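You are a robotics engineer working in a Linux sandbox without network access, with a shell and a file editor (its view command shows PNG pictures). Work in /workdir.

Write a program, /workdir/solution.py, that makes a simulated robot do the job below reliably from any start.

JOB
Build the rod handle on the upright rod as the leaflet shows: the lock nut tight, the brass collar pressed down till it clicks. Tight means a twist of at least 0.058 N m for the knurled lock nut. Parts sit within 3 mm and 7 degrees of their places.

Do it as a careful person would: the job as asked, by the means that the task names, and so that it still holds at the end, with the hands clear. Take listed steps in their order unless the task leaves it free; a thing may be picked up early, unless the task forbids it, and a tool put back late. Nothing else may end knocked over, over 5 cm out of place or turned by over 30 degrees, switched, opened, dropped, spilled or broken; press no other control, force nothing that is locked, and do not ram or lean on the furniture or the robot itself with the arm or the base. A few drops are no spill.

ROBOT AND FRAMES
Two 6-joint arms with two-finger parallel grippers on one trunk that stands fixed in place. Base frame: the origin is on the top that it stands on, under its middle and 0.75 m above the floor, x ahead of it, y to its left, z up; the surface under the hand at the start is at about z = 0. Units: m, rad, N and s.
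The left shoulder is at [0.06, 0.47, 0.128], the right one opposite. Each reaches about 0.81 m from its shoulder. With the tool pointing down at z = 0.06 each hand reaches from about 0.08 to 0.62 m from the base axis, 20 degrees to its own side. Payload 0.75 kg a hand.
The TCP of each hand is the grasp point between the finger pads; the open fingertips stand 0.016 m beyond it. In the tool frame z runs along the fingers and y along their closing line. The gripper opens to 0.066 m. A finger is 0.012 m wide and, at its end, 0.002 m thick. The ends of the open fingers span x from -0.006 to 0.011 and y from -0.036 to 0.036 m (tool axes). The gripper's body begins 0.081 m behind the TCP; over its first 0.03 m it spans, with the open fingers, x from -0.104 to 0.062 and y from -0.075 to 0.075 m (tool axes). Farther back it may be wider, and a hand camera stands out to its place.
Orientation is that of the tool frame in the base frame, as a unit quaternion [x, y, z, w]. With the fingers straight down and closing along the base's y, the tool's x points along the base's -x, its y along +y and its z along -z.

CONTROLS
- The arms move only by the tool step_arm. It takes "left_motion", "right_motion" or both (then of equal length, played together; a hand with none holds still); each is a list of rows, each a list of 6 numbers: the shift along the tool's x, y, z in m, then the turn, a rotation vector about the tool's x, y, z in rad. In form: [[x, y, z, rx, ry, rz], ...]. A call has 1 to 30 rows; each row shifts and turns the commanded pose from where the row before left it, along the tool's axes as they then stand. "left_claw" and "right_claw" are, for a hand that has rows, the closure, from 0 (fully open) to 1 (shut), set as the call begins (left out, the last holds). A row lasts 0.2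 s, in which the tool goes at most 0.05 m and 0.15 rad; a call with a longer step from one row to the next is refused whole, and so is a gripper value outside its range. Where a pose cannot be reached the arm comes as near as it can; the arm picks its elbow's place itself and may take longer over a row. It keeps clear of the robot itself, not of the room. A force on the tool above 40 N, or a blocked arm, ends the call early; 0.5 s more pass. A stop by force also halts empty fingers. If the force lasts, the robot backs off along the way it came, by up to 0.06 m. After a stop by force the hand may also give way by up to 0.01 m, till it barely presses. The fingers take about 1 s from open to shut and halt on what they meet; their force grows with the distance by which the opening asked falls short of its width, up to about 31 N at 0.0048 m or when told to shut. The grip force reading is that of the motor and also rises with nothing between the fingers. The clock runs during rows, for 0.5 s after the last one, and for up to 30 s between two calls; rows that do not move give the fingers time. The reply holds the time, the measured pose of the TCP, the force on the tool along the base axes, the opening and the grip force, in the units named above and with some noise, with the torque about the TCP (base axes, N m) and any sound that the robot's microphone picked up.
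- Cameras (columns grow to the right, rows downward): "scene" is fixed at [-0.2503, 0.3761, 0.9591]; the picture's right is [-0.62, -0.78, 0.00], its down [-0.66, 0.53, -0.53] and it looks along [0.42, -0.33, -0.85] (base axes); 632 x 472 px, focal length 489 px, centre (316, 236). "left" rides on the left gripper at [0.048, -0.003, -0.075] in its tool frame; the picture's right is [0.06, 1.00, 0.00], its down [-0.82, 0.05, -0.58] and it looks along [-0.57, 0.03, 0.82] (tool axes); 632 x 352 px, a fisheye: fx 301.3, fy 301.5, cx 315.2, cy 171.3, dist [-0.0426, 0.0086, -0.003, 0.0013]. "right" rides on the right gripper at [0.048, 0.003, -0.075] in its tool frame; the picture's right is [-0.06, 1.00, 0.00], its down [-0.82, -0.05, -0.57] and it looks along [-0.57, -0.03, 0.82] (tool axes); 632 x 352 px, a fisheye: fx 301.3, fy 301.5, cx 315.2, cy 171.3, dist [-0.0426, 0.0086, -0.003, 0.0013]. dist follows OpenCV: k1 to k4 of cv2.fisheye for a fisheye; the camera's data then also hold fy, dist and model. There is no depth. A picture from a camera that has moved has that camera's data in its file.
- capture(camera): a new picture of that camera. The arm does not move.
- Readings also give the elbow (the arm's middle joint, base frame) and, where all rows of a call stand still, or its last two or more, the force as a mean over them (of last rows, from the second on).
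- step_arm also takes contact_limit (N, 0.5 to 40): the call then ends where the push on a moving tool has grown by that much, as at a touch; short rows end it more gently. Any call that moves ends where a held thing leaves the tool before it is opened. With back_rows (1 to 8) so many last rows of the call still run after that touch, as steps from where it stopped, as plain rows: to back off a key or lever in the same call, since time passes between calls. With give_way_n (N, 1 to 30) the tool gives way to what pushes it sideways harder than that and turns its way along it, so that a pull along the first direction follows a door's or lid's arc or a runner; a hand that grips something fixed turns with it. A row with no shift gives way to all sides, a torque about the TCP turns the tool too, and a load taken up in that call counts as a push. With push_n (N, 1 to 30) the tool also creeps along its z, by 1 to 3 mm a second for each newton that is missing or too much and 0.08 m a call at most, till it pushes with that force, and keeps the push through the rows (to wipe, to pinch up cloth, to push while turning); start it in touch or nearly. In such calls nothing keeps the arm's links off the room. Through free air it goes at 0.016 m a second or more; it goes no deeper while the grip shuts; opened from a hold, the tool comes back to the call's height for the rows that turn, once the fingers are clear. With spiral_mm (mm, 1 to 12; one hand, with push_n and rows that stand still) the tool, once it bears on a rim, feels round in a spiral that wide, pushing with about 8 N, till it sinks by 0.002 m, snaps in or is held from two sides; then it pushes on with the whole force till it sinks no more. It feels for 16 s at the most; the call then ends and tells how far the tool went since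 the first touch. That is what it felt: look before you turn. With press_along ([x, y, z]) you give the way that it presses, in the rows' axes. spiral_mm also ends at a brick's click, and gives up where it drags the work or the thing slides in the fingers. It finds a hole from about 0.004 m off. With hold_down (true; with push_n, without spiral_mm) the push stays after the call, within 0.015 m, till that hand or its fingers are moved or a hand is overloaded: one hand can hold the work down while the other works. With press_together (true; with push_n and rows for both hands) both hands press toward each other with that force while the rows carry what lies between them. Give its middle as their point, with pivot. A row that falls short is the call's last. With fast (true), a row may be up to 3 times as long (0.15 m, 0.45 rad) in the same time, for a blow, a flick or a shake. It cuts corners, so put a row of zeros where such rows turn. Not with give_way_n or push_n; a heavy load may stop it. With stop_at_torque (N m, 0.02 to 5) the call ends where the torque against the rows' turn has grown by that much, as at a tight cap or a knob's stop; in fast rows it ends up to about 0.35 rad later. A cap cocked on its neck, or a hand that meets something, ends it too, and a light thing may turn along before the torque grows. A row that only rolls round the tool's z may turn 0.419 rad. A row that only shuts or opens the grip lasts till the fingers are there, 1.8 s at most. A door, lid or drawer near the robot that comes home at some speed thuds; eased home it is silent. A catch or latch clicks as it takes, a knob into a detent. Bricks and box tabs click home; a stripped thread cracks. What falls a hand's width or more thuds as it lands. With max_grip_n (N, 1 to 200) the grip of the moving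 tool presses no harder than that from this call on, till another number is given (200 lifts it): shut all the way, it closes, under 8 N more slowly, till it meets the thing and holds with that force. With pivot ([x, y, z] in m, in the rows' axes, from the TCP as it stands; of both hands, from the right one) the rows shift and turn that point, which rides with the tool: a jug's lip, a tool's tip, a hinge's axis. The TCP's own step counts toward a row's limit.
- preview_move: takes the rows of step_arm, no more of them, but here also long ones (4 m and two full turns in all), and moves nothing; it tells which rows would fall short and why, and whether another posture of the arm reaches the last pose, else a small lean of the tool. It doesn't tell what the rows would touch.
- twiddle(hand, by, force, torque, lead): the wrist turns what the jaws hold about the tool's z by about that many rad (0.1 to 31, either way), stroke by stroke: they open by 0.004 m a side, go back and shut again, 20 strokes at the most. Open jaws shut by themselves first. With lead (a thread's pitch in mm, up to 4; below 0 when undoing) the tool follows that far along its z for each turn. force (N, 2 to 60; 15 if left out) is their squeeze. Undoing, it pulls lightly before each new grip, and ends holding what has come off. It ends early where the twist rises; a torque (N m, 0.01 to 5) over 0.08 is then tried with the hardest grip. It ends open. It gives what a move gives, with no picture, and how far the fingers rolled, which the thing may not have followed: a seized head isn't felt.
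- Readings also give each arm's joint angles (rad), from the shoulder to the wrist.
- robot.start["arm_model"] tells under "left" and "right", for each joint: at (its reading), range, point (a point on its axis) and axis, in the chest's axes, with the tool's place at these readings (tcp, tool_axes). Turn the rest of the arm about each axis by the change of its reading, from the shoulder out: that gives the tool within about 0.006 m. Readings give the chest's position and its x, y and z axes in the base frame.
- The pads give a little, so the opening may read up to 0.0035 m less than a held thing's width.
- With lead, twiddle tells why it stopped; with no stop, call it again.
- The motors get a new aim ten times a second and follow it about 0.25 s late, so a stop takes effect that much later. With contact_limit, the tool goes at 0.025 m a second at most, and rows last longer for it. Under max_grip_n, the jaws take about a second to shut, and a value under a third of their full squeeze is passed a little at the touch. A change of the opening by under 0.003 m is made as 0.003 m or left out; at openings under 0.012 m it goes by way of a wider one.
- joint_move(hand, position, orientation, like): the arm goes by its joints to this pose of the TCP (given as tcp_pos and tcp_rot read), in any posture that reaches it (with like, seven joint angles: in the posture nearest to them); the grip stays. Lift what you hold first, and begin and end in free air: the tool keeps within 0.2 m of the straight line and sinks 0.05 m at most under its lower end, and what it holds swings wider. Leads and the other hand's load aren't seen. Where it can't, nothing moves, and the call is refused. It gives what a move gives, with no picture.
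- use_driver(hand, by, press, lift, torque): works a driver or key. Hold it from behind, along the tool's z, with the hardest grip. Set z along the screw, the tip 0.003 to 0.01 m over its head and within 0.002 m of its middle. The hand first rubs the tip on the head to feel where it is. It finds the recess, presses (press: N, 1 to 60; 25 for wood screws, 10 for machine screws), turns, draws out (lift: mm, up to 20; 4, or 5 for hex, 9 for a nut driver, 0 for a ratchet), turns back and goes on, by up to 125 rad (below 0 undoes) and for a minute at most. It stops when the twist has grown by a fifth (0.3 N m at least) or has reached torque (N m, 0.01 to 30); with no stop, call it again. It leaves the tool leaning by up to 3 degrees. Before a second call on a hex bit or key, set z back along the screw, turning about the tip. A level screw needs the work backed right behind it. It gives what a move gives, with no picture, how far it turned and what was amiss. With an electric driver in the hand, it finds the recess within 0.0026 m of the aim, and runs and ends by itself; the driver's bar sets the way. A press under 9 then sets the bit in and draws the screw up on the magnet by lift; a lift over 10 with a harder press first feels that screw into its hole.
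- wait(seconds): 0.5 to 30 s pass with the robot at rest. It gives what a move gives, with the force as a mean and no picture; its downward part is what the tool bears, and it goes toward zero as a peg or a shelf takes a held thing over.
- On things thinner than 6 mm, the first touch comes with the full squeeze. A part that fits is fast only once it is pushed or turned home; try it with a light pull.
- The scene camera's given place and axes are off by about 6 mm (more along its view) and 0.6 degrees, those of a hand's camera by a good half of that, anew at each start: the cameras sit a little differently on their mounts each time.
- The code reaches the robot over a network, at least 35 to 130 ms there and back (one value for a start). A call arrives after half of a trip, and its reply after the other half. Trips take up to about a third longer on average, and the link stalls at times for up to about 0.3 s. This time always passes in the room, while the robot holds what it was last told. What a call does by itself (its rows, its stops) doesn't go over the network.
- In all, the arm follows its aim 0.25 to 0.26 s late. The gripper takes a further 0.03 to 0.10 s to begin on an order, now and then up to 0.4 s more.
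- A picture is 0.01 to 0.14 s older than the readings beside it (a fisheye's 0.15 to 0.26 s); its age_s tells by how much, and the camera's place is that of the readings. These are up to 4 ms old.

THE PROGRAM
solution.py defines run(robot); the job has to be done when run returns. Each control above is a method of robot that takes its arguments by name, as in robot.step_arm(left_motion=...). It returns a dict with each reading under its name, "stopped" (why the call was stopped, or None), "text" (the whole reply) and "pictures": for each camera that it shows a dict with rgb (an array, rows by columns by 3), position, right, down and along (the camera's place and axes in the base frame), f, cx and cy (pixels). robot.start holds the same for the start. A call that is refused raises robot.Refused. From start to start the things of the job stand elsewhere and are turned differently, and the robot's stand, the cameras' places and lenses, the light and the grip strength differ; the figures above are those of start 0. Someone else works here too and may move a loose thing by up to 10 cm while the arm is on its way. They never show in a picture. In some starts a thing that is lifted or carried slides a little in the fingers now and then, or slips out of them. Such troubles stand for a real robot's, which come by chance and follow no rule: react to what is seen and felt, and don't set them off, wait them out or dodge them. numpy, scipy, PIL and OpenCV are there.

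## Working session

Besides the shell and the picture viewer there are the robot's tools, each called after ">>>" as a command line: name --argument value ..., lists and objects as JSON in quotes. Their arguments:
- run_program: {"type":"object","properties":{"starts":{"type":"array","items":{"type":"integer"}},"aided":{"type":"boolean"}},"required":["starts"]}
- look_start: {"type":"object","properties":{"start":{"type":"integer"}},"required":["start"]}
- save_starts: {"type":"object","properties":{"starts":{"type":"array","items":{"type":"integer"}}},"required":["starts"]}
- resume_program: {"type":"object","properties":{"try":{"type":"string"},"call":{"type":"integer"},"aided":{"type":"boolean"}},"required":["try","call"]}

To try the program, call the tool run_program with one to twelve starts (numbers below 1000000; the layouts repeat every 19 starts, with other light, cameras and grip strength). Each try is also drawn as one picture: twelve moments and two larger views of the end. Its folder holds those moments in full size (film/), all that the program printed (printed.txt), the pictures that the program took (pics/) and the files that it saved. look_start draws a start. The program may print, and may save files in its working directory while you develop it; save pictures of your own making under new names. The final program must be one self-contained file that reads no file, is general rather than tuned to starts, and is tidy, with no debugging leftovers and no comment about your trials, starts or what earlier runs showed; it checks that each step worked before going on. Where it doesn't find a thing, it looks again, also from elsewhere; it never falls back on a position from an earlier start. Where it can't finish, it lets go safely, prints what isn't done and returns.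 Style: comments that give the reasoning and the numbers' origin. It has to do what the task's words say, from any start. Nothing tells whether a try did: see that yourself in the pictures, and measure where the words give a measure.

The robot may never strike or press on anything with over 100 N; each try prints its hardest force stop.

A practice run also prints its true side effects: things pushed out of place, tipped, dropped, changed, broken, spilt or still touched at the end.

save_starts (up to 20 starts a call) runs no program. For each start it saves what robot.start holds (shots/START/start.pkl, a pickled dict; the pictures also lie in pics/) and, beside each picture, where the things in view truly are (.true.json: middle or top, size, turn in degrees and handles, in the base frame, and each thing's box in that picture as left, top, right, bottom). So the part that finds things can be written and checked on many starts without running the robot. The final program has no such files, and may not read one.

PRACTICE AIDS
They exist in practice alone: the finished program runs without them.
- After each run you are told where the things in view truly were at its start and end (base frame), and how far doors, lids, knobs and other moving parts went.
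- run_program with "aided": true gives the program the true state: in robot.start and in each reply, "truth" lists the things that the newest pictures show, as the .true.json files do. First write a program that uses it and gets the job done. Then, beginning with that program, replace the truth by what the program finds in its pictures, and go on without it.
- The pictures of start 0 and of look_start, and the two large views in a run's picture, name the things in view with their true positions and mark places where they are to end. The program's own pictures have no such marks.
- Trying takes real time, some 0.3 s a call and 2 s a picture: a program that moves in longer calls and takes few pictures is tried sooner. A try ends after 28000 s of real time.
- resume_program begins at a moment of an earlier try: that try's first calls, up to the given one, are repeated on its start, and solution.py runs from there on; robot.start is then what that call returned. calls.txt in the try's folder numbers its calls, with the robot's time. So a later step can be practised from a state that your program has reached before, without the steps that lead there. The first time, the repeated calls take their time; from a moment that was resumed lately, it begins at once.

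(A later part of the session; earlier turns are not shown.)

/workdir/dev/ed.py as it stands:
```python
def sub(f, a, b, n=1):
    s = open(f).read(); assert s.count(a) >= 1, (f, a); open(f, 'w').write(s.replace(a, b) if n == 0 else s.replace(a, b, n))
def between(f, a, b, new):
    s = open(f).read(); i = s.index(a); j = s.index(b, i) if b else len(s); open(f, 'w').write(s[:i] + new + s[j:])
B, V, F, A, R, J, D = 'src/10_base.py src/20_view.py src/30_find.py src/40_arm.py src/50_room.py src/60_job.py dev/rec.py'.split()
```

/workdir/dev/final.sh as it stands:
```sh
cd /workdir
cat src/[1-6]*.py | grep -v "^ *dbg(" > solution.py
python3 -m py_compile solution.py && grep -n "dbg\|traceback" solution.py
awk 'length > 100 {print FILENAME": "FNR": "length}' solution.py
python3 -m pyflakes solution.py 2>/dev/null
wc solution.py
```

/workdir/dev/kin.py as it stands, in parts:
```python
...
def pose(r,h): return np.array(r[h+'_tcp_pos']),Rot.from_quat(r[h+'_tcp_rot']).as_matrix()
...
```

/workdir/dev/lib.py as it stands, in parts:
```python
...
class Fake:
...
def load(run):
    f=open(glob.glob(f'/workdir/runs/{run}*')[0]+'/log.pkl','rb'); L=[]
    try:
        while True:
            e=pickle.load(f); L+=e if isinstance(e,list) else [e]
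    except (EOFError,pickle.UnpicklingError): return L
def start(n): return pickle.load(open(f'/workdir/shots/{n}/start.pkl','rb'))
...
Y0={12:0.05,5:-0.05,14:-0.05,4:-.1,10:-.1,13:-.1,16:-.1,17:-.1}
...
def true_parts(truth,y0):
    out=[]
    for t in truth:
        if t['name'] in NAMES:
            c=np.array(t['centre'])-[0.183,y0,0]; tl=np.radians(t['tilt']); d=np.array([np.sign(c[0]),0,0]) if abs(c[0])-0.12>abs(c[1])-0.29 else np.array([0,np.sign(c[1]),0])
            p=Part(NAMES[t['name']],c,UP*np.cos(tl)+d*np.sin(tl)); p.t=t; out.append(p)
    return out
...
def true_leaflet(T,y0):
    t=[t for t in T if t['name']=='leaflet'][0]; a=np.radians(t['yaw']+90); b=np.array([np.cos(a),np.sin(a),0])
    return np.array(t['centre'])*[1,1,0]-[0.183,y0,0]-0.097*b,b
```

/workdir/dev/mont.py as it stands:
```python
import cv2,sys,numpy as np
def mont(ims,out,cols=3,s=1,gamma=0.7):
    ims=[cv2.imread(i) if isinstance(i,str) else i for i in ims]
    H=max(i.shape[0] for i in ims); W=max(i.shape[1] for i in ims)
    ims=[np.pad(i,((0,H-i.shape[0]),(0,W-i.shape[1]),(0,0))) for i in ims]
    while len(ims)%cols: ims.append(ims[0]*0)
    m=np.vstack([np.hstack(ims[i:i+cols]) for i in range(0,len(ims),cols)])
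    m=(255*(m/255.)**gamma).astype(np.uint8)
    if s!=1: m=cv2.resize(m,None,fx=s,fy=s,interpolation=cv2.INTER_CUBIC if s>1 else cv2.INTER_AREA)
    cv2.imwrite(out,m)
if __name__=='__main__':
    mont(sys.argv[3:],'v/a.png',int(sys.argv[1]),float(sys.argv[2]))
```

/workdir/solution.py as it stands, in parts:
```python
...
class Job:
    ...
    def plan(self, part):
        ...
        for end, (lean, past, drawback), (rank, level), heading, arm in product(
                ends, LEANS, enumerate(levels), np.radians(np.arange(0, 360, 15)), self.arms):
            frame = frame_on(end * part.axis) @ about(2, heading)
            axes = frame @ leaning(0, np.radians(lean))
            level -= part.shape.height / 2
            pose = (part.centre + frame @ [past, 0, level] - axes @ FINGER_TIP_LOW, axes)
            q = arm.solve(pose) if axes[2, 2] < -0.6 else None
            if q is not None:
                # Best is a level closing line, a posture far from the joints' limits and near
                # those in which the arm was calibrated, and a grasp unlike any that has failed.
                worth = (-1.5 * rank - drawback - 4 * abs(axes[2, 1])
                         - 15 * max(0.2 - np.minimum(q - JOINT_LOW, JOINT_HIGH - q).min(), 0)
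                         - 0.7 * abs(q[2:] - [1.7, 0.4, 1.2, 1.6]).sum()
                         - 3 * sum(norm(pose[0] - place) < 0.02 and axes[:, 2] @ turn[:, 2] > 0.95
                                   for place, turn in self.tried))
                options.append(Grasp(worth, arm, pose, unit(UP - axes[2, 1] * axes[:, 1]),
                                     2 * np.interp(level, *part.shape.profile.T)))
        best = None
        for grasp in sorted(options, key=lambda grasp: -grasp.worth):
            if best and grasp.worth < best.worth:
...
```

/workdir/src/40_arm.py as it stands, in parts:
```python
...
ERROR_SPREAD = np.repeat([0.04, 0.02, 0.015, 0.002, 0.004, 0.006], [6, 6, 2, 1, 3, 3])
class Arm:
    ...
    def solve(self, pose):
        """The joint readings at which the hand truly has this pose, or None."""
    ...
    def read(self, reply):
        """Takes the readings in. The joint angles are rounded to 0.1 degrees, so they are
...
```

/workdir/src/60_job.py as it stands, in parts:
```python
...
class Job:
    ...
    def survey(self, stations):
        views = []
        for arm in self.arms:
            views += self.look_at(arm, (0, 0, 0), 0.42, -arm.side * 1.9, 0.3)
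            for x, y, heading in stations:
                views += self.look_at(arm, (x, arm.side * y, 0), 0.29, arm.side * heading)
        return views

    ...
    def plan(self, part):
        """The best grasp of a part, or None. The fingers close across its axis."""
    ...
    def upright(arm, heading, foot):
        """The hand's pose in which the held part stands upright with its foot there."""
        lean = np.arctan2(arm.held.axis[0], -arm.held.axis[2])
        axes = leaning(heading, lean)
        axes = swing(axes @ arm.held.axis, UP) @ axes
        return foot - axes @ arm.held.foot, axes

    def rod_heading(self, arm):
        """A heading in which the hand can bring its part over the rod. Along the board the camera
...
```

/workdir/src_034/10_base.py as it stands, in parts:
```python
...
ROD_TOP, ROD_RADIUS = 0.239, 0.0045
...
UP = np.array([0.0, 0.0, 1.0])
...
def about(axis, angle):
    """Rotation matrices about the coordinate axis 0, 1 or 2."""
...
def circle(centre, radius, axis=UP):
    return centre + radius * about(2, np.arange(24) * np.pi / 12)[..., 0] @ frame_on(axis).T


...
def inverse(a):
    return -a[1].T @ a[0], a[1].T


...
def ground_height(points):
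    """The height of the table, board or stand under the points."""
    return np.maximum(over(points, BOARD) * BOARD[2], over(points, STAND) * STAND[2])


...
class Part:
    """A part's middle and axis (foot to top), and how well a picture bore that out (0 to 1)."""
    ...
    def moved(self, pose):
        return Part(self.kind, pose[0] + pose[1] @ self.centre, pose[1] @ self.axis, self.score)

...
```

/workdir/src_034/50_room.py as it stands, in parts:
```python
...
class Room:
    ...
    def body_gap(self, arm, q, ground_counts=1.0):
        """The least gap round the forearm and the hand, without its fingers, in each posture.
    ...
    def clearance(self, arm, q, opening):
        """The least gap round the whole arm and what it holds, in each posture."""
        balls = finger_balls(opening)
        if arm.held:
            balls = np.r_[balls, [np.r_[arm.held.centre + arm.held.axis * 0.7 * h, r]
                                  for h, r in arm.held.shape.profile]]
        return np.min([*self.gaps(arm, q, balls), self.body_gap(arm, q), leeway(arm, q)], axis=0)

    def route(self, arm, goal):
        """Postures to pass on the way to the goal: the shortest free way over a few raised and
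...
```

```bash
cd /workdir && sed -n 300,560p src/60_job.py
```

```text
                arm.glide(self.upright(arm, heading, foot + step))
                wanted, foot = foot + step, arm.carried().foot
                lag = max(lag + foot[2] - wanted[2], 0)
            self.measure(arm)
            part = arm.carried()
            if (part.foot[2] < mouth[2] - depth + 0.003 and norm((part.foot - mouth)[:2]) < 0.003
                    and angle_between(part.axis, UP) < 0.2):
                return
            if lag > 0.003:
                arm.send([free[0]])
                arm.slack = free[1]
            arm.shift(UP * (mouth[2] + 0.008 - arm.carried().rims()[:, 2].min()), 0.004)
            self.measure(arm)
        raise Trouble(f'the {arm.held.shape.name} does not go on')

    def thread(self, arm, foot):
        """Puts the held part on the rod and leads it down to near its place."""
        kind, heading = arm.held.kind, self.rod_heading(arm)
        ahead = about(2, heading)[:, 0]
        # From just before the rod, one picture shows both a ring and the rod's tip beyond it.
        self.go(arm, arm.solve(self.upright(arm, heading, UP * (ROD_TOP + 0.02) - ahead * 0.044)))
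        self.measure(arm)
        for _ in range(3):
            arm.glide(self.upright(arm, heading, UP * (ROD_TOP + 0.01) - ahead * 0.026))
            if self.measure(arm) < 0.001:
                break
        # The close-fitting collar would only cant in the fingers; let go, it slides on by itself.
        depth = {'seat': 0.025, 'collar': 0.006}.get(kind, 0.014)
        self.slip_over(arm, heading, UP * ROD_TOP, depth)
        if kind in ('hood', 'nut'):
            arm.glide(self.upright(arm, heading, UP * (self.room.top + 0.012)), 0.008)
            self.measure(arm)
            self.slip_over(arm, heading, UP * self.room.top, 0.008)
        elif kind != 'collar':
            # The arm drifts on a long way and rubber then binds, so it slides the last 7 cm alone.
            height = foot + (0.07 if kind == 'rubber' else 0.004)
            way = [arm.solve(self.upright(arm, heading, UP * z))
                   for z in np.arange(height, arm.carried().foot[2], 0.008)[::-1]]
            arm.follow(list(takewhile(
                lambda q: q is not None and self.room.body_gap(arm, q[None])[0] > 0.003, way)))

    def let_go(self, arm):
        """Opens the fingers and takes them away: back from round the rod, or else upward."""
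        arm.grip(max(arm.opening, 0.03 + ROOM_TO_GRIP), max_grip_n=200)
        arm.held = None
        position, axes = arm.hand()
        if norm(position[:2]) > 0.03:
            if self.room.clearance(arm, arm.joints[None], arm.opening)[0] < 0.015:
                lift(arm, UP * 0.04)
        elif axes[2, 2] < -0.95:  # the hand stands over the rod
            arm.shift(UP * 0.025, 0.008)
            arm.shift(axes[:, 0] * 0.045, 0.008)
        else:
            arm.shift(UP * 0.01 - unit(np.cross(UP, axes[:, 1])) * 0.045, 0.01)

    def find_on_rod(self, arm, kind, foot, threaded=True):
        """The part as it is seen from the side on the rod, in its place or above it, or None.
        A part that is there mostly scores over 0.5, chance edges up to 0.37. If it is known to
        be threaded, only its height is in question, and a fainter sight will do."""
        shape, top, views = SHAPES[kind], self.room.top, []
        # With its wide bore, the hood or the nut may also lie off centre on the seat's end.
        feet = np.r_[np.outer(np.arange(foot, ROD_TOP, 0.003), UP),
                     circle(UP * max(top, foot), 0.7 * (shape.bore - ROD_RADIUS))[::3]]
        middles = feet + UP * shape.height / 2
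        self.room.top = max(top, foot + shape.height + 0.005)
        try:
            for heading in (1.92, 1.2):  # a doubtful sight is checked from elsewhere
                views += self.look_at(arm, middles[0], 0.17, -arm.side * heading, 0.9)
                fits = [fit_part(Part(kind, middle, UP), views, (4, 3, 2),
                                 (0.002, 0.002, 0.003, 0.01)) for middle in middles]
                dbg('on rod', sorted({(round(float(p.score), 2), round((p.foot[2] - foot) * 1e3)) for p in fits})[:-9:-1])
                best = max(fits, key=lambda part: part.score)
                # A loose ring behind the rod can pass for one high up on it, but not in two views.
                if best.score > 0.55 and best.foot[2] < foot + 0.008:
                    break
        finally:
            self.room.top = top
        return best if best.score > (0.35 if threaded else 0.42) else None

    def put_on(self, kind, foot):
        """Puts one part in its place on the rod. One that stays too high is put on anew."""
        # Till they are driven home, the nut rests 4.5 mm and the collar 1.5 mm high.
        highest = foot + 0.003 + {'nut': 0.0045, 'collar': 0.0015}.get(kind, 0)
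        part = None
        if self.taken_from:  # it left the fingers early, and may have slid down the rod by itself
            part = self.find_on_rod(self.nearer_first()[0], kind, foot, threaded=False)
        if part is None or part.foot[2] > highest:
            arm = self.take(part or self.single_out(kind))
            self.thread(arm, foot)
            self.let_go(arm)
            part = self.find_on_rod(arm, kind, foot)
            if part is None or part.foot[2] > highest:
                raise Trouble(f'the {SHAPES[kind].name} is not in its place')
        self.room.top = max(self.room.top, foot + SHAPES[kind].height)
        self.tried, self.taken_from = [], None

    # The nut and the collar -------------------------------------------------------------------

    def nearer_first(self):
        return sorted(self.arms, key=lambda arm: norm(arm.base[0] + arm.base[1] @ arm.shoulder))

    def tighten(self, foot):
        """Screws the nut down. The seat would spin along, so the other hand holds it."""
        turner, holder = self.nearer_first()
        # The fingers point straight down, their tips 4 mm above the hood. Their pads lie mostly
        # to the camera's side of the wrist's axis, so the nut is taken a little to that side.
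        pinch, tips = np.array([0.001, 0, 0.016]), UP * (foot + 0.004)
        axes = leaning(turner.side * np.radians(70), 0)  # the hand's long back faces away
        above = tips - axes @ pinch + UP * 0.025
        self.go(turner, turner.solve((above + axes[:, 0] * 0.045, axes)), 0.05)
        turner.look(self.room.top)
        turner.glide((above, axes), 0.008)
        turner.glide((above - UP * 0.023, axes), 0.008)
        rolled_at_first = turner.joints[5]
        self.hold_seat(holder, foot - 0.03)
        for stroke in range(14):
            turner.roll(turner.side * (turner.joints[5] - 0.9) - 1.5, 0.4)
            turner.look(self.room.top)
            axes = swing(turner.hand()[1][:, 2], -UP) @ turner.hand()[1]
            pose, within = (tips - axes @ pinch, axes), np.array([0.0007, 0.0007, 0.0012])
            if all(turner.settle(pose, pinch, within) > 0.004 for _ in range(2)):
                raise Trouble('the fingers did not get round the nut')
            # Seven strokes seat the nut; if more are needed, the light grip is slipping.
            tight = self.turn_nut(turner, 10 + 3 * max(stroke - 7, 0))
            turner.grip(0.04)
            if tight:
                break
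        turner.roll(turner.side * (turner.joints[5] - rolled_at_first), 0.4)
        self.withdraw()
        nut = self.find_on_rod(turner, 'nut', foot)
        if not tight or nut is None or nut.foot[2] > foot + 0.0025:
            raise Trouble('the nut is not tight')

    def hold_seat(self, arm, height):
        axes = leaning(-arm.side * 1.92, np.radians(80))  # nearly level, under the other hand
        pose = (UP * height - axes @ [0.003, 0, 0.006], axes)
        posture = arm.solve((pose[0] - axes[:, 2] * 0.05, axes))
        if posture is None:
            raise Trouble('the seat is out of reach')
        self.out.add(arm)
        self.room.travel(arm, posture, **arm.claw(0.05))
        arm.look(self.room.top)
        arm.glide(pose, 0.008)
        arm.look(self.room.top)
        arm.settle(pose, UP * 0.006, np.array([0.0006, 0.0015, 0.0015]))
        arm.grip(0)
        if not 0.018 < arm.opening < 0.026:
            raise Trouble('the fingers did not close on the seat')
        arm.shift(-UP * 0.002)  # a slight push steadies the stand

    @staticmethod
    def turn_nut(arm, squeeze):
        """One stroke of the wrist. Tells whether the nut is tight. A 10 N grip slips at about
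        0.15 N m, which is well over the twist asked and keeps the thread from harm."""
        arm.grip(0, max_grip_n=squeeze)
        if not 0.023 < arm.opening < 0.03:
            raise Trouble('the fingers did not close on the nut')
        stopped = arm.roll(3.0, 0.2, stop_at_torque=0.07)
        dbg('stroke', arm.joints[5], stopped, arm.opening, arm.reply[arm.name + '_ft_torque'])
        if not stopped:
            return False
        twists = []
        for _ in range(4):
            arm.roll(0.04, 0.04)
            twists.append(arm.reply[arm.name + '_ft_torque'][2])
        dbg('twists', twists)
        return np.mean(twists) > TIGHT + 0.05  # the wrist's own friction reads as 0.04 at most

    def press_collar(self, foot):
        """Presses the collar down till it clicks, with a fingertip on each side of the rod."""
        arm = self.nearer_first()[0]
        collar = self.find_on_rod(arm, 'collar', foot)
        if collar is None:
            raise Trouble('the collar is not to be seen on the rod')
        tip, top = np.array(FINGER_TIP_LOW), UP * (collar.foot[2] + collar.shape.height)
        axes = leaning(-arm.side * 1.92, np.radians(45))
        self.go(arm, arm.solve((top + UP * 0.035 - axes @ tip, axes)), 2 * ROD_RADIUS + 0.0015)
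        for above in (0.012, 0.003):
            arm.look(self.room.top)
            pose = (top + UP * above - axes @ tip, axes)
            arm.glide((pose[0] + UP * 0.002, axes), 0.004)
            if arm.settle(pose, tip, np.array([0.0007, 0.0012, 0.002])) > 0.004:
                raise Trouble('the fingertips did not get beside the rod')
        # Lowering the soft arm's command would also drag the rod sideways and tip the stand, so
        # each joint is given just its share of an upright force. Push fits take 24 N at most.
        rest, arm.heard = arm.aim - arm.slack, ''
        for force in range(4, 32, 3):
            arm.send([rest + arm.leaning_on(top, -UP * force)] * 2)
            miss = compose(arm.hand(), (tip, axes))[0] - top
            dbg('press', force, miss * 1e3, arm.reply[arm.name + '_ft_force'], arm.opening, arm.heard)
            if 'snap' in arm.heard or miss[2] < -0.005 or norm(miss[:2]) > 0.004:
                break
        arm.send([rest])
        arm.slack = np.zeros(6)
        self.let_go(arm)
        if 'snap' not in arm.heard:
            raise Trouble('the collar did not click')

    # Troubles ---------------------------------------------------------------------------------

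    def withdraw(self):
        """Ends whatever the hands are about. A part that is not on the rod yet is put back."""
        for arm in self.nearer_first()[::-1]:
            if arm.held:
                arm.grip(0)  # the fingers shut if the part has slipped out
                foot = arm.carried().foot
                if arm.opening > 0.012 and (norm(foot[:2]) > 0.008 or foot[2] > ROD_TOP - TAPER):
                    self.put_back(arm)
            if arm in self.out:
                self.let_go(arm)

    def put_back(self, arm):
        position, axes = self.taken_from
        part = arm.held.moved(self.taken_from)
        sunk = (ground_height(part.rims()) - part.rims()[:, 2]).max()  # if it has slid
        position = position + UP * (0.001 + max(sunk, 0))
        self.go(arm, arm.solve((position + UP * 0.04, axes)))
        arm.glide((position, axes), 0.006)
        self.room.loose.append(part)

    def persist(self, step, *arguments):
        """Does a step, withdrawing and beginning it again after each trouble."""
        for tries_left in range(5, -1, -1):
            try:
                return step(*arguments)
            except TROUBLES as trouble:
                dbg('TROUBLE', traceback.format_exc())
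                if not tries_left:
                    raise
                print(f'Trying again: {trouble}')
                with suppress(*TROUBLES):
                    self.withdraw()

    def park(self):
        with suppress(*TROUBLES):
            self.withdraw()
        for arm in self.out:
            with suppress(*TROUBLES):
                self.room.travel(arm, PARKED)


def steps_of(job):
    steps = [('finding the rod', job.begin), ('finding the parts', job.look_round)]
    for kind, foot in zip(ORDER, final_feet()):
        steps.append((f'the {SHAPES[kind].name}', job.put_on, kind, foot))
        if kind == 'nut':
            steps.append(('tightening the nut', job.tighten, foot))
    return steps + [('pressing the collar home', job.press_collar, foot)]


def run(robot):
    job = Job(robot)
    steps = steps_of(job)
    try:
        while steps:
            job.persist(*steps[0][1:])
            steps.pop(0)
        print('The handle is built.')
    except TROUBLES as trouble:
        print(f'Giving up: {trouble}. Not done:', ', '.join(step[0] for step in steps))
    job.park()
```

```bash
cd /workdir && ls runs | tail -20; ls runs/034_start115; cat runs/034_start115/printed.txt | head -20; cat dev/mv.py; cat dev/sum.sh; cat dev/build.sh; grep -n -B12 -A25 "no free way" runs/034_start115/debug.txt | cut -c1-200 | head -90
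```

```text
033_start47
033_start93
034_start108
034_start109
034_start110
034_start111
034_start112
034_start113
034_start114
034_start115
035_start111
035_start112
036_start111
036_start114
036_start115
036_start116
036_start117
036_start118
036_start119
036_start120
calls.txt
film
film.png
pics
printed.txt
solution.py
Trying again: there is no free way
The handle is built.
exec(open('/workdir/dev/lib.py').read())
L=load(sys.argv[1]); a,b=int(sys.argv[2]),int(sys.argv[3])
for e in L:
    if a<=e['n']<=b and e['call']=='step_arm':
        h='left' if 'left_motion' in e['kw'] else 'right'; r=e['r']
        print(e['n'],h[0],len(e['kw'][h+'_motion']),r[h+'_tcp_pos'],np.delete(r[h+'_joint angles'],2).round(3),r[h+'_ft_force'],r[h+'_ft_torque'],r[h+'_opening'])
for d in /workdir/runs/$1*; do echo "== $(basename $d)"; grep "Trouble:\|Error\|>>\|MOVED\|twists\|OFF" $d/debug.txt | grep -v ">> [a-z_]* \['stops so far[^']*'\]" | sed 's/np.float64//g; s/array//g; s/  */ /g; s/ [0-9]*s [0-9]*r\]/]/' | cut -c1-150 | head -${2:-14}; grep STACK $d/debug.txt | sed 's/np.float64//g; s/.*STACK//; s/\[.*//; s/[(),]//g' | tr -d '\n'; echo; done
cd /workdir && cat src/[1-6]*.py dev/rec.py > solution.py && python3 -c "import solution"grep: runs/034_start115/debug.txt: No such file or directory
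```

```bash
cd /workdir && ls -t dev | head -50; cat dev/lib.py | head -60; grep -l "plan(" dev/*.py; nproc
```

```text
t5.py
t4.py
bn.py
mkb.py
t3.py
t2.py
t1.py
rp2.py
rp.py
ov.py
fb2.py
fb.py
g5.py
mv.py
rec.py
lean42.py
g4.py
g3.py
g2.py
g1.py
res101.py
final.sh
drop.py
f7.py
c4.py
f6.py
f5.py
f4.py
f3.py
f2.py
selfc2.pkl
f1.py
p_prev.py
lib.py
d9.py
d8.py
d7.py
onrod.pkl
d6.py
sum.sh
d5.py
ed.py
d4.py
c1.py
src_017
d3.py
d2.py
selfc.pkl
d1.py
seg.sh
import pickle,sys,glob,os,json
exec(''.join(open(f).read() for f in sorted(glob.glob('/workdir/src/[1-5]*.py'))))
np.set_printoptions(suppress=True, linewidth=200, precision=4)
sys.path.insert(0,'/workdir/dev')
from mont import mont
class Fake:
    def __init__(s,start): s.start=start
def load(run):
    f=open(glob.glob(f'/workdir/runs/{run}*')[0]+'/log.pkl','rb'); L=[]
    try:
        while True:
            e=pickle.load(f); L+=e if isinstance(e,list) else [e]
    except (EOFError,pickle.UnpicklingError): return L
def start(n): return pickle.load(open(f'/workdir/shots/{n}/start.pkl','rb'))
NAMES={s.name:k for k,s in SHAPES.items()}
Y0={12:0.05,5:-0.05,14:-0.05,4:-.1,10:-.1,13:-.1,16:-.1,17:-.1}
def mkview(e):
    v=View(e['picture'],e['pose']); v.free=np.unpackbits(e['free'])[:v.free.size].reshape(v.free.shape); v.e=e; v.n=e['n']; return v
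def true_parts(truth,y0):
    out=[]
    for t in truth:
        if t['name'] in NAMES:
            c=np.array(t['centre'])-[0.183,y0,0]; tl=np.radians(t['tilt']); d=np.array([np.sign(c[0]),0,0]) if abs(c[0])-0.12>abs(c[1])-0.29 else np.array([0,np.sign(c[1]),0])
            p=Part(NAMES[t['name']],c,UP*np.cos(tl)+d*np.sin(tl)); p.t=t; out.append(p)
    return out
def crop(view,parts,centre,half,size=300,col=(0,255,0),gamma=1):
    c=view.project(centre[None])[0]; s=size/(2*half*view.scale_at(centre))
    M=np.array([[s,0,size/2-s*c[0]],[0,s,size/2-s*c[1]]])
    im=cv2.warpAffine(np.asarray(view.e['picture']['rgb'])[...,::-1].astype(np.uint8),M,(size,size),flags=cv2.INTER_CUBIC)
    for p in parts:
        F=frame_on(p.axis); P,_=turned_edges(p.shape.profile,p.shape.bore,(view.pose[0]-p.centre)@F,2*half/size*9)
        for x in view.project(p.centre+P@F.T): cv2.circle(im,tuple(np.round((M@np.r_[x,1])*8).astype(int).tolist()),6,col,-1,cv2.LINE_AA,3)
    return im
RUNS15=[19,20,23,24,27,29,31,32,33,34,35,36]
def survey(n,run='015'):
    L=load(f'{run}_start{n}'); V=[mkview(e) for e in L if e['call']=='view']
    tr={}
    if run=='015':
        for v in V: locate_camera(v,0.003,FLANGE_TOP)
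    for v in V:
        for t in v.e['truth'] or []: tr.setdefault((t['name'],round(t['centre'][0]/0.004),round(t['centre'][1]/0.004)),t)
    T=[]
    for t in tr.values():
        if not any(u['name']==t['name'] and norm(np.subtract(u['centre'],t['centre']))<0.008 for u in T): T.append(t)
    return V,T,Y0.get(n%19,0)
def true_leaflet(T,y0):
    t=[t for t in T if t['name']=='leaflet'][0]; a=np.radians(t['yaw']+90); b=np.array([np.cos(a),np.sin(a),0])
    return np.array(t['centre'])*[1,1,0]-[0.183,y0,0]-0.097*b,b
dev/c4.py
dev/d9.py
dev/f7.py
dev/g4.py
2
```

```bash
cd /workdir && cat dev/g4.py; cat dev/f7.py | head -40; grep -n "left" runs/034_start115/calls.txt | sed -n 1,5p; ls shots | tr '\n' ' '
```

```text
exec(open('/workdir/dev/lib.py').read()); exec(open('/workdir/src/60_job.py').read())
rng=np.random.default_rng(int(sys.argv[1]) if len(sys.argv)>1 else 0); tot=0; none=0; poor=0; l42=0
for n in range(19):
    y0=Y0.get(n,0); T={}
    for f in glob.glob(f'shots/{n}/**/*.true.json',recursive=True):
        J=json.load(open(f)); J=J.get('things',J) if isinstance(J,dict) else J
        for t in J: T[(t['name'],tuple(t['centre']))]=t
    T=list(T.values())
    if n+19 in RUNS15: T=survey(n+19,'01[5]')[1]
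    job=Job(Fake(start(n))); job.room.base=(np.array([-0.183,-y0,0]),np.eye(3))
    for a in job.arms: a.base=job.room.base
    job.room.leaflet=true_leaflet(T,y0); P=true_parts(T,y0); k=0
    while k<40:
        p0=P[rng.integers(len(P))]
        if p0.t['tilt']: continue
        a=rng.uniform(0,6.283); c=p0.centre+rng.uniform(0.05,0.1)*np.array([np.cos(a),np.sin(a),0])
        g=ground_height(circle(c,p0.shape.radius))
        if np.ptp(g)>0 or abs(g[0]-ground_height(p0.centre))>0 or c[0]<-0.215: continue
        c[2]=g[0]+p0.shape.height/2
        if job.room.to_furniture(c)<p0.shape.radius+0.003: continue
        if any(norm((o.centre-c)[:2])<o.shape.radius+p0.shape.radius+0.003 for o in P+PEGS if o is not p0): continue
        k+=1; tot+=1
        p=Part(p0.kind,c,UP); job.room.loose=[o for o in P if o is not p0]+[p]
        g=job.plan(p)
        if g is None: none+=1; print(n,'NONE',p.kind,(c*1e3).round(),'base',((c+[0.183,y0,0])*1e3).round(),'furn %.0f'%(job.room.to_furniture(c)*1e3)); continue
        h=p.moved(inverse(g.pose)); lean=np.degrees(np.arctan2(h.axis[0],-h.axis[2])); l42+=lean<43
        if g.worth<-8: poor+=1; print(n,f'   {p.kind} {(c*1e3).round()} {g.arm.name} worth {g.worth:.1f} lean {lean:.0f} lvl {(FINGER_TIP_LOW-h.foot)@h.axis*1e3:.1f} q {g.arm.solve(g.pose).round(1)} gaps {(np.r_[np.ravel(job.room.gaps(g.arm,g.arm.solve(g.pose)[None],finger_balls(g.width,g.width+0.007,g.width+0.014),p)),job.room.body_gap(g.arm,g.arm.solve(g.pose)[None])]*1e3).round(1)} lee {leeway(g.arm,g.arm.solve(g.pose)[None])*1e3//1}')
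print(tot,none,poor,l42)
exec(open('/workdir/dev/lib.py').read()); exec(open('/workdir/src/60_job.py').read())
def restore(path):
    job=Job(Fake(start(0))); n,s=pickle.load(open(path,'rb'))
    for a,d in zip(job.arms,s['arms']): a.__dict__.update(d)
    job.room.__dict__.update(s['room']); job.room.loose=[Part(*p) for p in s['room']['loose']]; return job
if __name__=='__main__':
  for run in sys.argv[1:]:
    f=sorted(glob.glob(f'runs/{run}/state*.pkl'),key=lambda f:int(f.split('state')[1][:-4])); job=restore(f[1])
    print(run,job.room.base[0],[a.errors[12:15] for a in job.arms])
    for p in job.room.loose:
        if p.centre[0]<-0.12 or abs(p.centre[1])>0.29:
            g=job.plan(p); q=g and g.arm.solve(g.pose)[None]
            print('  ',p.kind,p.centre.round(3),g and f'{g.worth:.1f} z {g.pose[1][:,2].round(1)} q {q[0].round(1)} gaps {(np.r_[np.ravel(job.room.gaps(g.arm,q,finger_balls(g.width,g.width+0.014),p)),job.room.body_gap(g.arm,q),leeway(g.arm,q)]*1e3).round()}')
0 1 10 11 12 13 14 15 16 17 18 2 3 4 5 6 7 8 9 
```

```bash
cd /workdir && cat > dev/g6.py <<'EOF'
exec(open('/workdir/dev/lib.py').read()); exec(open('/workdir/src/60_job.py').read())
def dbg(*a): pass
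rng=np.random.default_rng(0)
n=115%19
y0=Y0.get(n,0); T={}
for f in glob.glob(f'shots/{n}/**/*.true.json',recursive=True):
    J=json.load(open(f)); J=J.get('things',J) if isinstance(J,dict) else J
    for t in J: T[(t['name'],tuple(t['centre']))]=t
T=survey(n+19,'01[5]')[1]
job=Job(Fake(start(n))); job.room.base=(np.array([-0.183,-y0,0]),np.eye(3))
for a in job.arms: a.base=job.room.base
job.room.leaflet=true_leaflet(T,y0); P=true_parts(T,y0)
for p in P: print(p.kind,(p.centre+[0.183,y0,0]).round(3))
job.room.top=0.177
for x in (0.0,0.03,0.065,0.09):
  for y in (-0.28,-0.232,-0.18,-0.13,0.13,0.18,0.232,0.28):
    c=np.array([x-0.183,y-y0,0]); c[2]=ground_height(circle(c,0.0137)).max()+0.0055
    p=Part('nut',c,UP); job.room.loose=[p]
    g=job.plan(p)
    if g is None: print(x,y,'none'); continue
    a=g.arm; bad=0
    a.held=p.moved(inverse(g.pose)); a.opening=0.026
    for k in range(4):
        a.joints=a.solve((g.pose[0]+g.rise*0.04+rng.normal(size=3)*0.003,g.pose[1]))
        h=job.rod_heading(a); ahead=about(2,h)[:,0]
        try: job.room.route(a,a.solve(job.upright(a,h,UP*(ROD_TOP+0.02)-ahead*0.044)))
        except Trouble: bad+=1
    print(x,y,a.name,round(g.worth,1),a.joints.round(1),'clear',job.room.clearance(a,a.joints[None],0.026).round(3),'bad',bad)
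    a.held=None
EOF
python3 dev/g6.py
```

```text
rubber [0.101 0.233 0.016]
pale [0.055 0.12  0.013]
pale [0.342 0.314 0.006]
dark [0.207 0.247 0.016]
pale [ 0.209 -0.156  0.016]
dark [0.021 0.205 0.006]
seat [ 0.225 -0.251  0.043]
hood [ 0.169 -0.244  0.017]
dark [0.272 0.07  0.016]
pale [0.085 0.326 0.006]
cone [ 0.31  -0.056  0.017]
nut [ 0.065 -0.232  0.016]
collar [ 0.12  -0.252  0.015]
0.0 -0.28 right -1.7 [1.8 0.2 2.1 0.1 1.6 0.1] clear [0.017] bad 0
0.0 -0.232 right -2.0 [ 1.9  0.3  1.9 -0.1  1.7 -0.1] clear [0.018] bad 0
0.0 -0.18 right -2.3 [ 2.   0.4  1.8 -0.4  1.6 -0.4] clear [0.018] bad 0
0.0 -0.13 right -2.7 [ 2.2  0.3  2.  -0.8  1.3 -0.8] clear [0.023] bad 0
0.0 0.13 left -2.7 [ 2.2  0.3  2.  -0.8  1.3 -0.8] clear [0.015] bad 0
0.0 0.18 left -2.3 [ 2.1  0.4  1.8 -0.4  1.6 -0.4] clear [0.019] bad 0
0.0 0.232 left -2.0 [ 1.9  0.4  1.9 -0.1  1.6 -0.1] clear [0.014] bad 0
0.0 0.28 left -1.7 [1.8 0.2 2.1 0.1 1.6 0.1] clear [0.02] bad 0
0.03 -0.28 right -1.8 [1.7 0.2 2.1 0.1 1.6 0.1] clear [0.019] bad 0
0.03 -0.232 right -2.0 [ 1.8  0.3  1.9 -0.2  1.6 -0.2] clear [0.02] bad 0
0.03 -0.18 right -2.5 [ 2.1  0.3  2.  -0.5  1.5 -0.6] clear [0.018] bad 0
0.03 -0.13 right -2.9 [ 2.1  0.2  2.1 -0.8  1.2 -0.8] clear [0.018] bad 0
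0.03 0.13 left -2.9 [ 2.1  0.3  2.1 -0.8  1.2 -0.8] clear [0.012] bad 0
0.03 0.18 left -2.5 [ 2.1  0.3  2.  -0.5  1.4 -0.6] clear [0.012] bad 0
0.03 0.232 left -2.0 [ 1.8  0.3  1.9 -0.2  1.6 -0.2] clear [0.016] bad 0
0.03 0.28 left -1.8 [1.7 0.3 2.1 0.1 1.6 0.1] clear [0.013] bad 0
0.065 -0.28 right -1.5 [1.  0.  2.4 0.5 1.4 0.5] clear [0.019] bad 0
0.065 -0.232 right -1.6 [ 0.9 -0.   2.4  0.8  1.2  0.7] clear [0.019] bad 0
0.065 -0.18 right -1.2 [1.2 0.3 1.9 0.5 1.6 0.5] clear [0.016] bad 0
0.065 -0.13 right -1.3 [1.1 0.2 2.2 0.9 1.2 0.9] clear [0.014] bad 0
0.065 0.13 left -1.3 [1.1 0.2 2.1 0.9 1.2 0.9] clear [0.017] bad 0
0.065 0.18 left -1.2 [1.2 0.3 1.9 0.5 1.6 0.5] clear [0.016] bad 0
0.065 0.232 left -1.3 [1.2 0.2 2.1 0.4 1.5 0.5] clear [0.017] bad 0
0.065 0.28 left -1.6 [1.3 0.2 2.1 0.2 1.6 0.2] clear [0.014] bad 0
0.09 -0.28 right -1.5 [ 0.8 -0.   2.4  0.5  1.4  0.5] clear [0.019] bad 0
0.09 -0.232 right -1.5 [0.8 0.  2.4 0.7 1.3 0.7] clear [0.016] bad 0
0.09 -0.18 right -1.7 [0.9 0.  2.4 0.9 1.1 0.9] clear [0.018] bad 0
0.09 -0.13 right -1.9 [1.1 0.  2.4 1.1 0.9 1. ] clear [0.016] bad 0
0.09 0.13 left -1.9 [1.1 0.  2.4 1.1 0.9 1. ] clear [0.017] bad 0
0.09 0.18 left -2.0 [ 0.9 -0.1  2.5  1.1  0.9  1. ] clear [0.02] bad 0
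0.09 0.232 left -1.7 [1.4 0.3 1.9 0.1 1.7 0.1] clear [0.016] bad 0
0.09 0.28 left -1.6 [1.2 0.2 2.2 0.3 1.6 0.3] clear [0.017] bad 0
```

```bash
cd /workdir && python3 - <<'EOF'
s=open('dev/g6.py').read()
s=s[:s.index("for x in (0.0")]+'''
for k in range(10):
    for a in job.arms: a.errors=rng.normal(size=len(ERROR_SPREAD))*ERROR_SPREAD*0.5
    p=[o for o in P if o.kind=='nut'][0]; job.room.loose=[o for o in P if o.kind in('nut','collar','cone')]+[P[4]]*(k%2)
    g=job.plan(p)
    a=g.arm; bad=0
    a.held=p.moved(inverse(g.pose)); a.opening=0.026
    for j in range(4):
        a.joints=a.solve((g.pose[0]+g.rise*0.04+rng.normal(size=3)*0.003,g.pose[1]))
        h=job.rod_heading(a); ahead=about(2,h)[:,0]
        try: job.room.route(a,a.solve(job.upright(a,h,UP*(ROD_TOP+0.02)-ahead*0.044)))
        except Trouble: bad+=1
    print(k,a.name,round(g.worth,1),a.joints.round(1),'clear',job.room.clearance(a,a.joints[None],0.026).round(3),job.room.body_gap(a,a.joints[None]).round(3),'bad',bad)
    a.held=None
'''
open('dev/g7.py','w').write(s)
EOF
python3 dev/g7.py | tail -10; grep -n "" runs/034_start115/calls.txt | sed -n '440,450p' | cut -c1-250
```

```text
0 left -1.6 [1.5 0.9 0.9 0.4 0.7 2.5] clear [0.018] [0.018] bad 0
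1 right -1.6 [1.5 0.3 1.9 0.1 1.6 0.1] clear [0.019] [0.041] bad 0
2 right -1.7 [1.5 0.3 1.9 0.1 1.6 0.1] clear [0.016] [0.04] bad 0
3 right -1.6 [1.5 0.3 1.9 0.1 1.7 0.1] clear [0.019] [0.041] bad 0
4 left -1.6 [1.5 0.9 1.  0.4 0.6 2.6] clear [0.014] [0.026] bad 0
5 right -1.5 [ 0.9 -0.   2.4  0.7  1.3  0.7] clear [0.018] [0.049] bad 0
6 right -1.6 [ 1.  -0.1  2.5  0.7  1.2  0.8] clear [0.019] [0.05] bad 0
7 right -1.6 [1.5 0.3 1.9 0.2 1.6 0.2] clear [0.014] [0.036] bad 0
8 right -1.7 [1.5 0.3 2.  0.1 1.6 0.1] clear [0.013] [0.038] bad 0
9 right -1.6 [ 0.9 -0.1  2.5  0.8  1.2  0.7] clear [0.012] [0.043] bad 0
440:440 556.6 s capture
441:441 558.7 s step_arm
442:442 560.3 s step_arm
443:443 562.5 s step_arm
444:444 563.6 s wait
445:445 563.7 s capture
446:446 566.1 s step_arm
447:447 567.2 s wait
448:448 567.3 s capture
449:449 569.5 s step_arm
450:450 570.6 s wait
```

```bash
cd /workdir && python3 - <<'EOF'
exec(open('dev/ed.py').read())
sub(J,"""                # Best is a level closing line, a posture far from the joints' limits and near
                # those in which the arm was calibrated, and a grasp unlike any that has failed.
                worth = (-1.5 * rank - drawback - 4 * abs(axes[2, 1])
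""","""                # Best is a level closing line, an arm that is not stretched low past the trunk, a
                # posture far from the joints' limits and near those in which the arm was
                # calibrated, and a grasp unlike any that has failed.
                worth = (-1.5 * rank - drawback - 4 * abs(axes[2, 1]) - 4 * max(q[1] - 0.6, 0)
""")
EOF
python3 dev/g7.py | tail -10; sh dev/final.sh; grep -n -i "start \|trial\|run 0\|earlier" solution.py
```

```text
0 right -1.6 [ 0.9 -0.   2.5  0.8  1.2  0.7] clear [0.019] [0.05] bad 0
1 right -1.6 [1.5 0.3 1.9 0.1 1.6 0.1] clear [0.019] [0.041] bad 0
2 right -1.7 [1.5 0.3 1.9 0.1 1.6 0.1] clear [0.016] [0.04] bad 0
3 right -1.6 [1.5 0.3 1.9 0.1 1.7 0.1] clear [0.019] [0.041] bad 0
4 right -1.6 [0.9 0.  2.5 0.7 1.2 0.7] clear [0.014] [0.045] bad 0
5 right -1.5 [ 0.9 -0.   2.4  0.7  1.3  0.7] clear [0.018] [0.049] bad 0
6 right -1.6 [ 1.  -0.1  2.5  0.7  1.2  0.8] clear [0.019] [0.05] bad 0
7 right -1.6 [1.5 0.3 1.9 0.2 1.6 0.2] clear [0.014] [0.036] bad 0
8 right -1.7 [1.5 0.3 2.  0.1 1.6 0.1] clear [0.013] [0.038] bad 0
9 right -1.6 [ 0.9 -0.1  2.5  0.8  1.2  0.7] clear [0.012] [0.043] bad 0
 1763 11362 90288 solution.py
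```

```bash
cd /workdir && cp solution.py keep_037.py && rm -rf src_037 && cp -r src src_037
```

```text
(no output)
```

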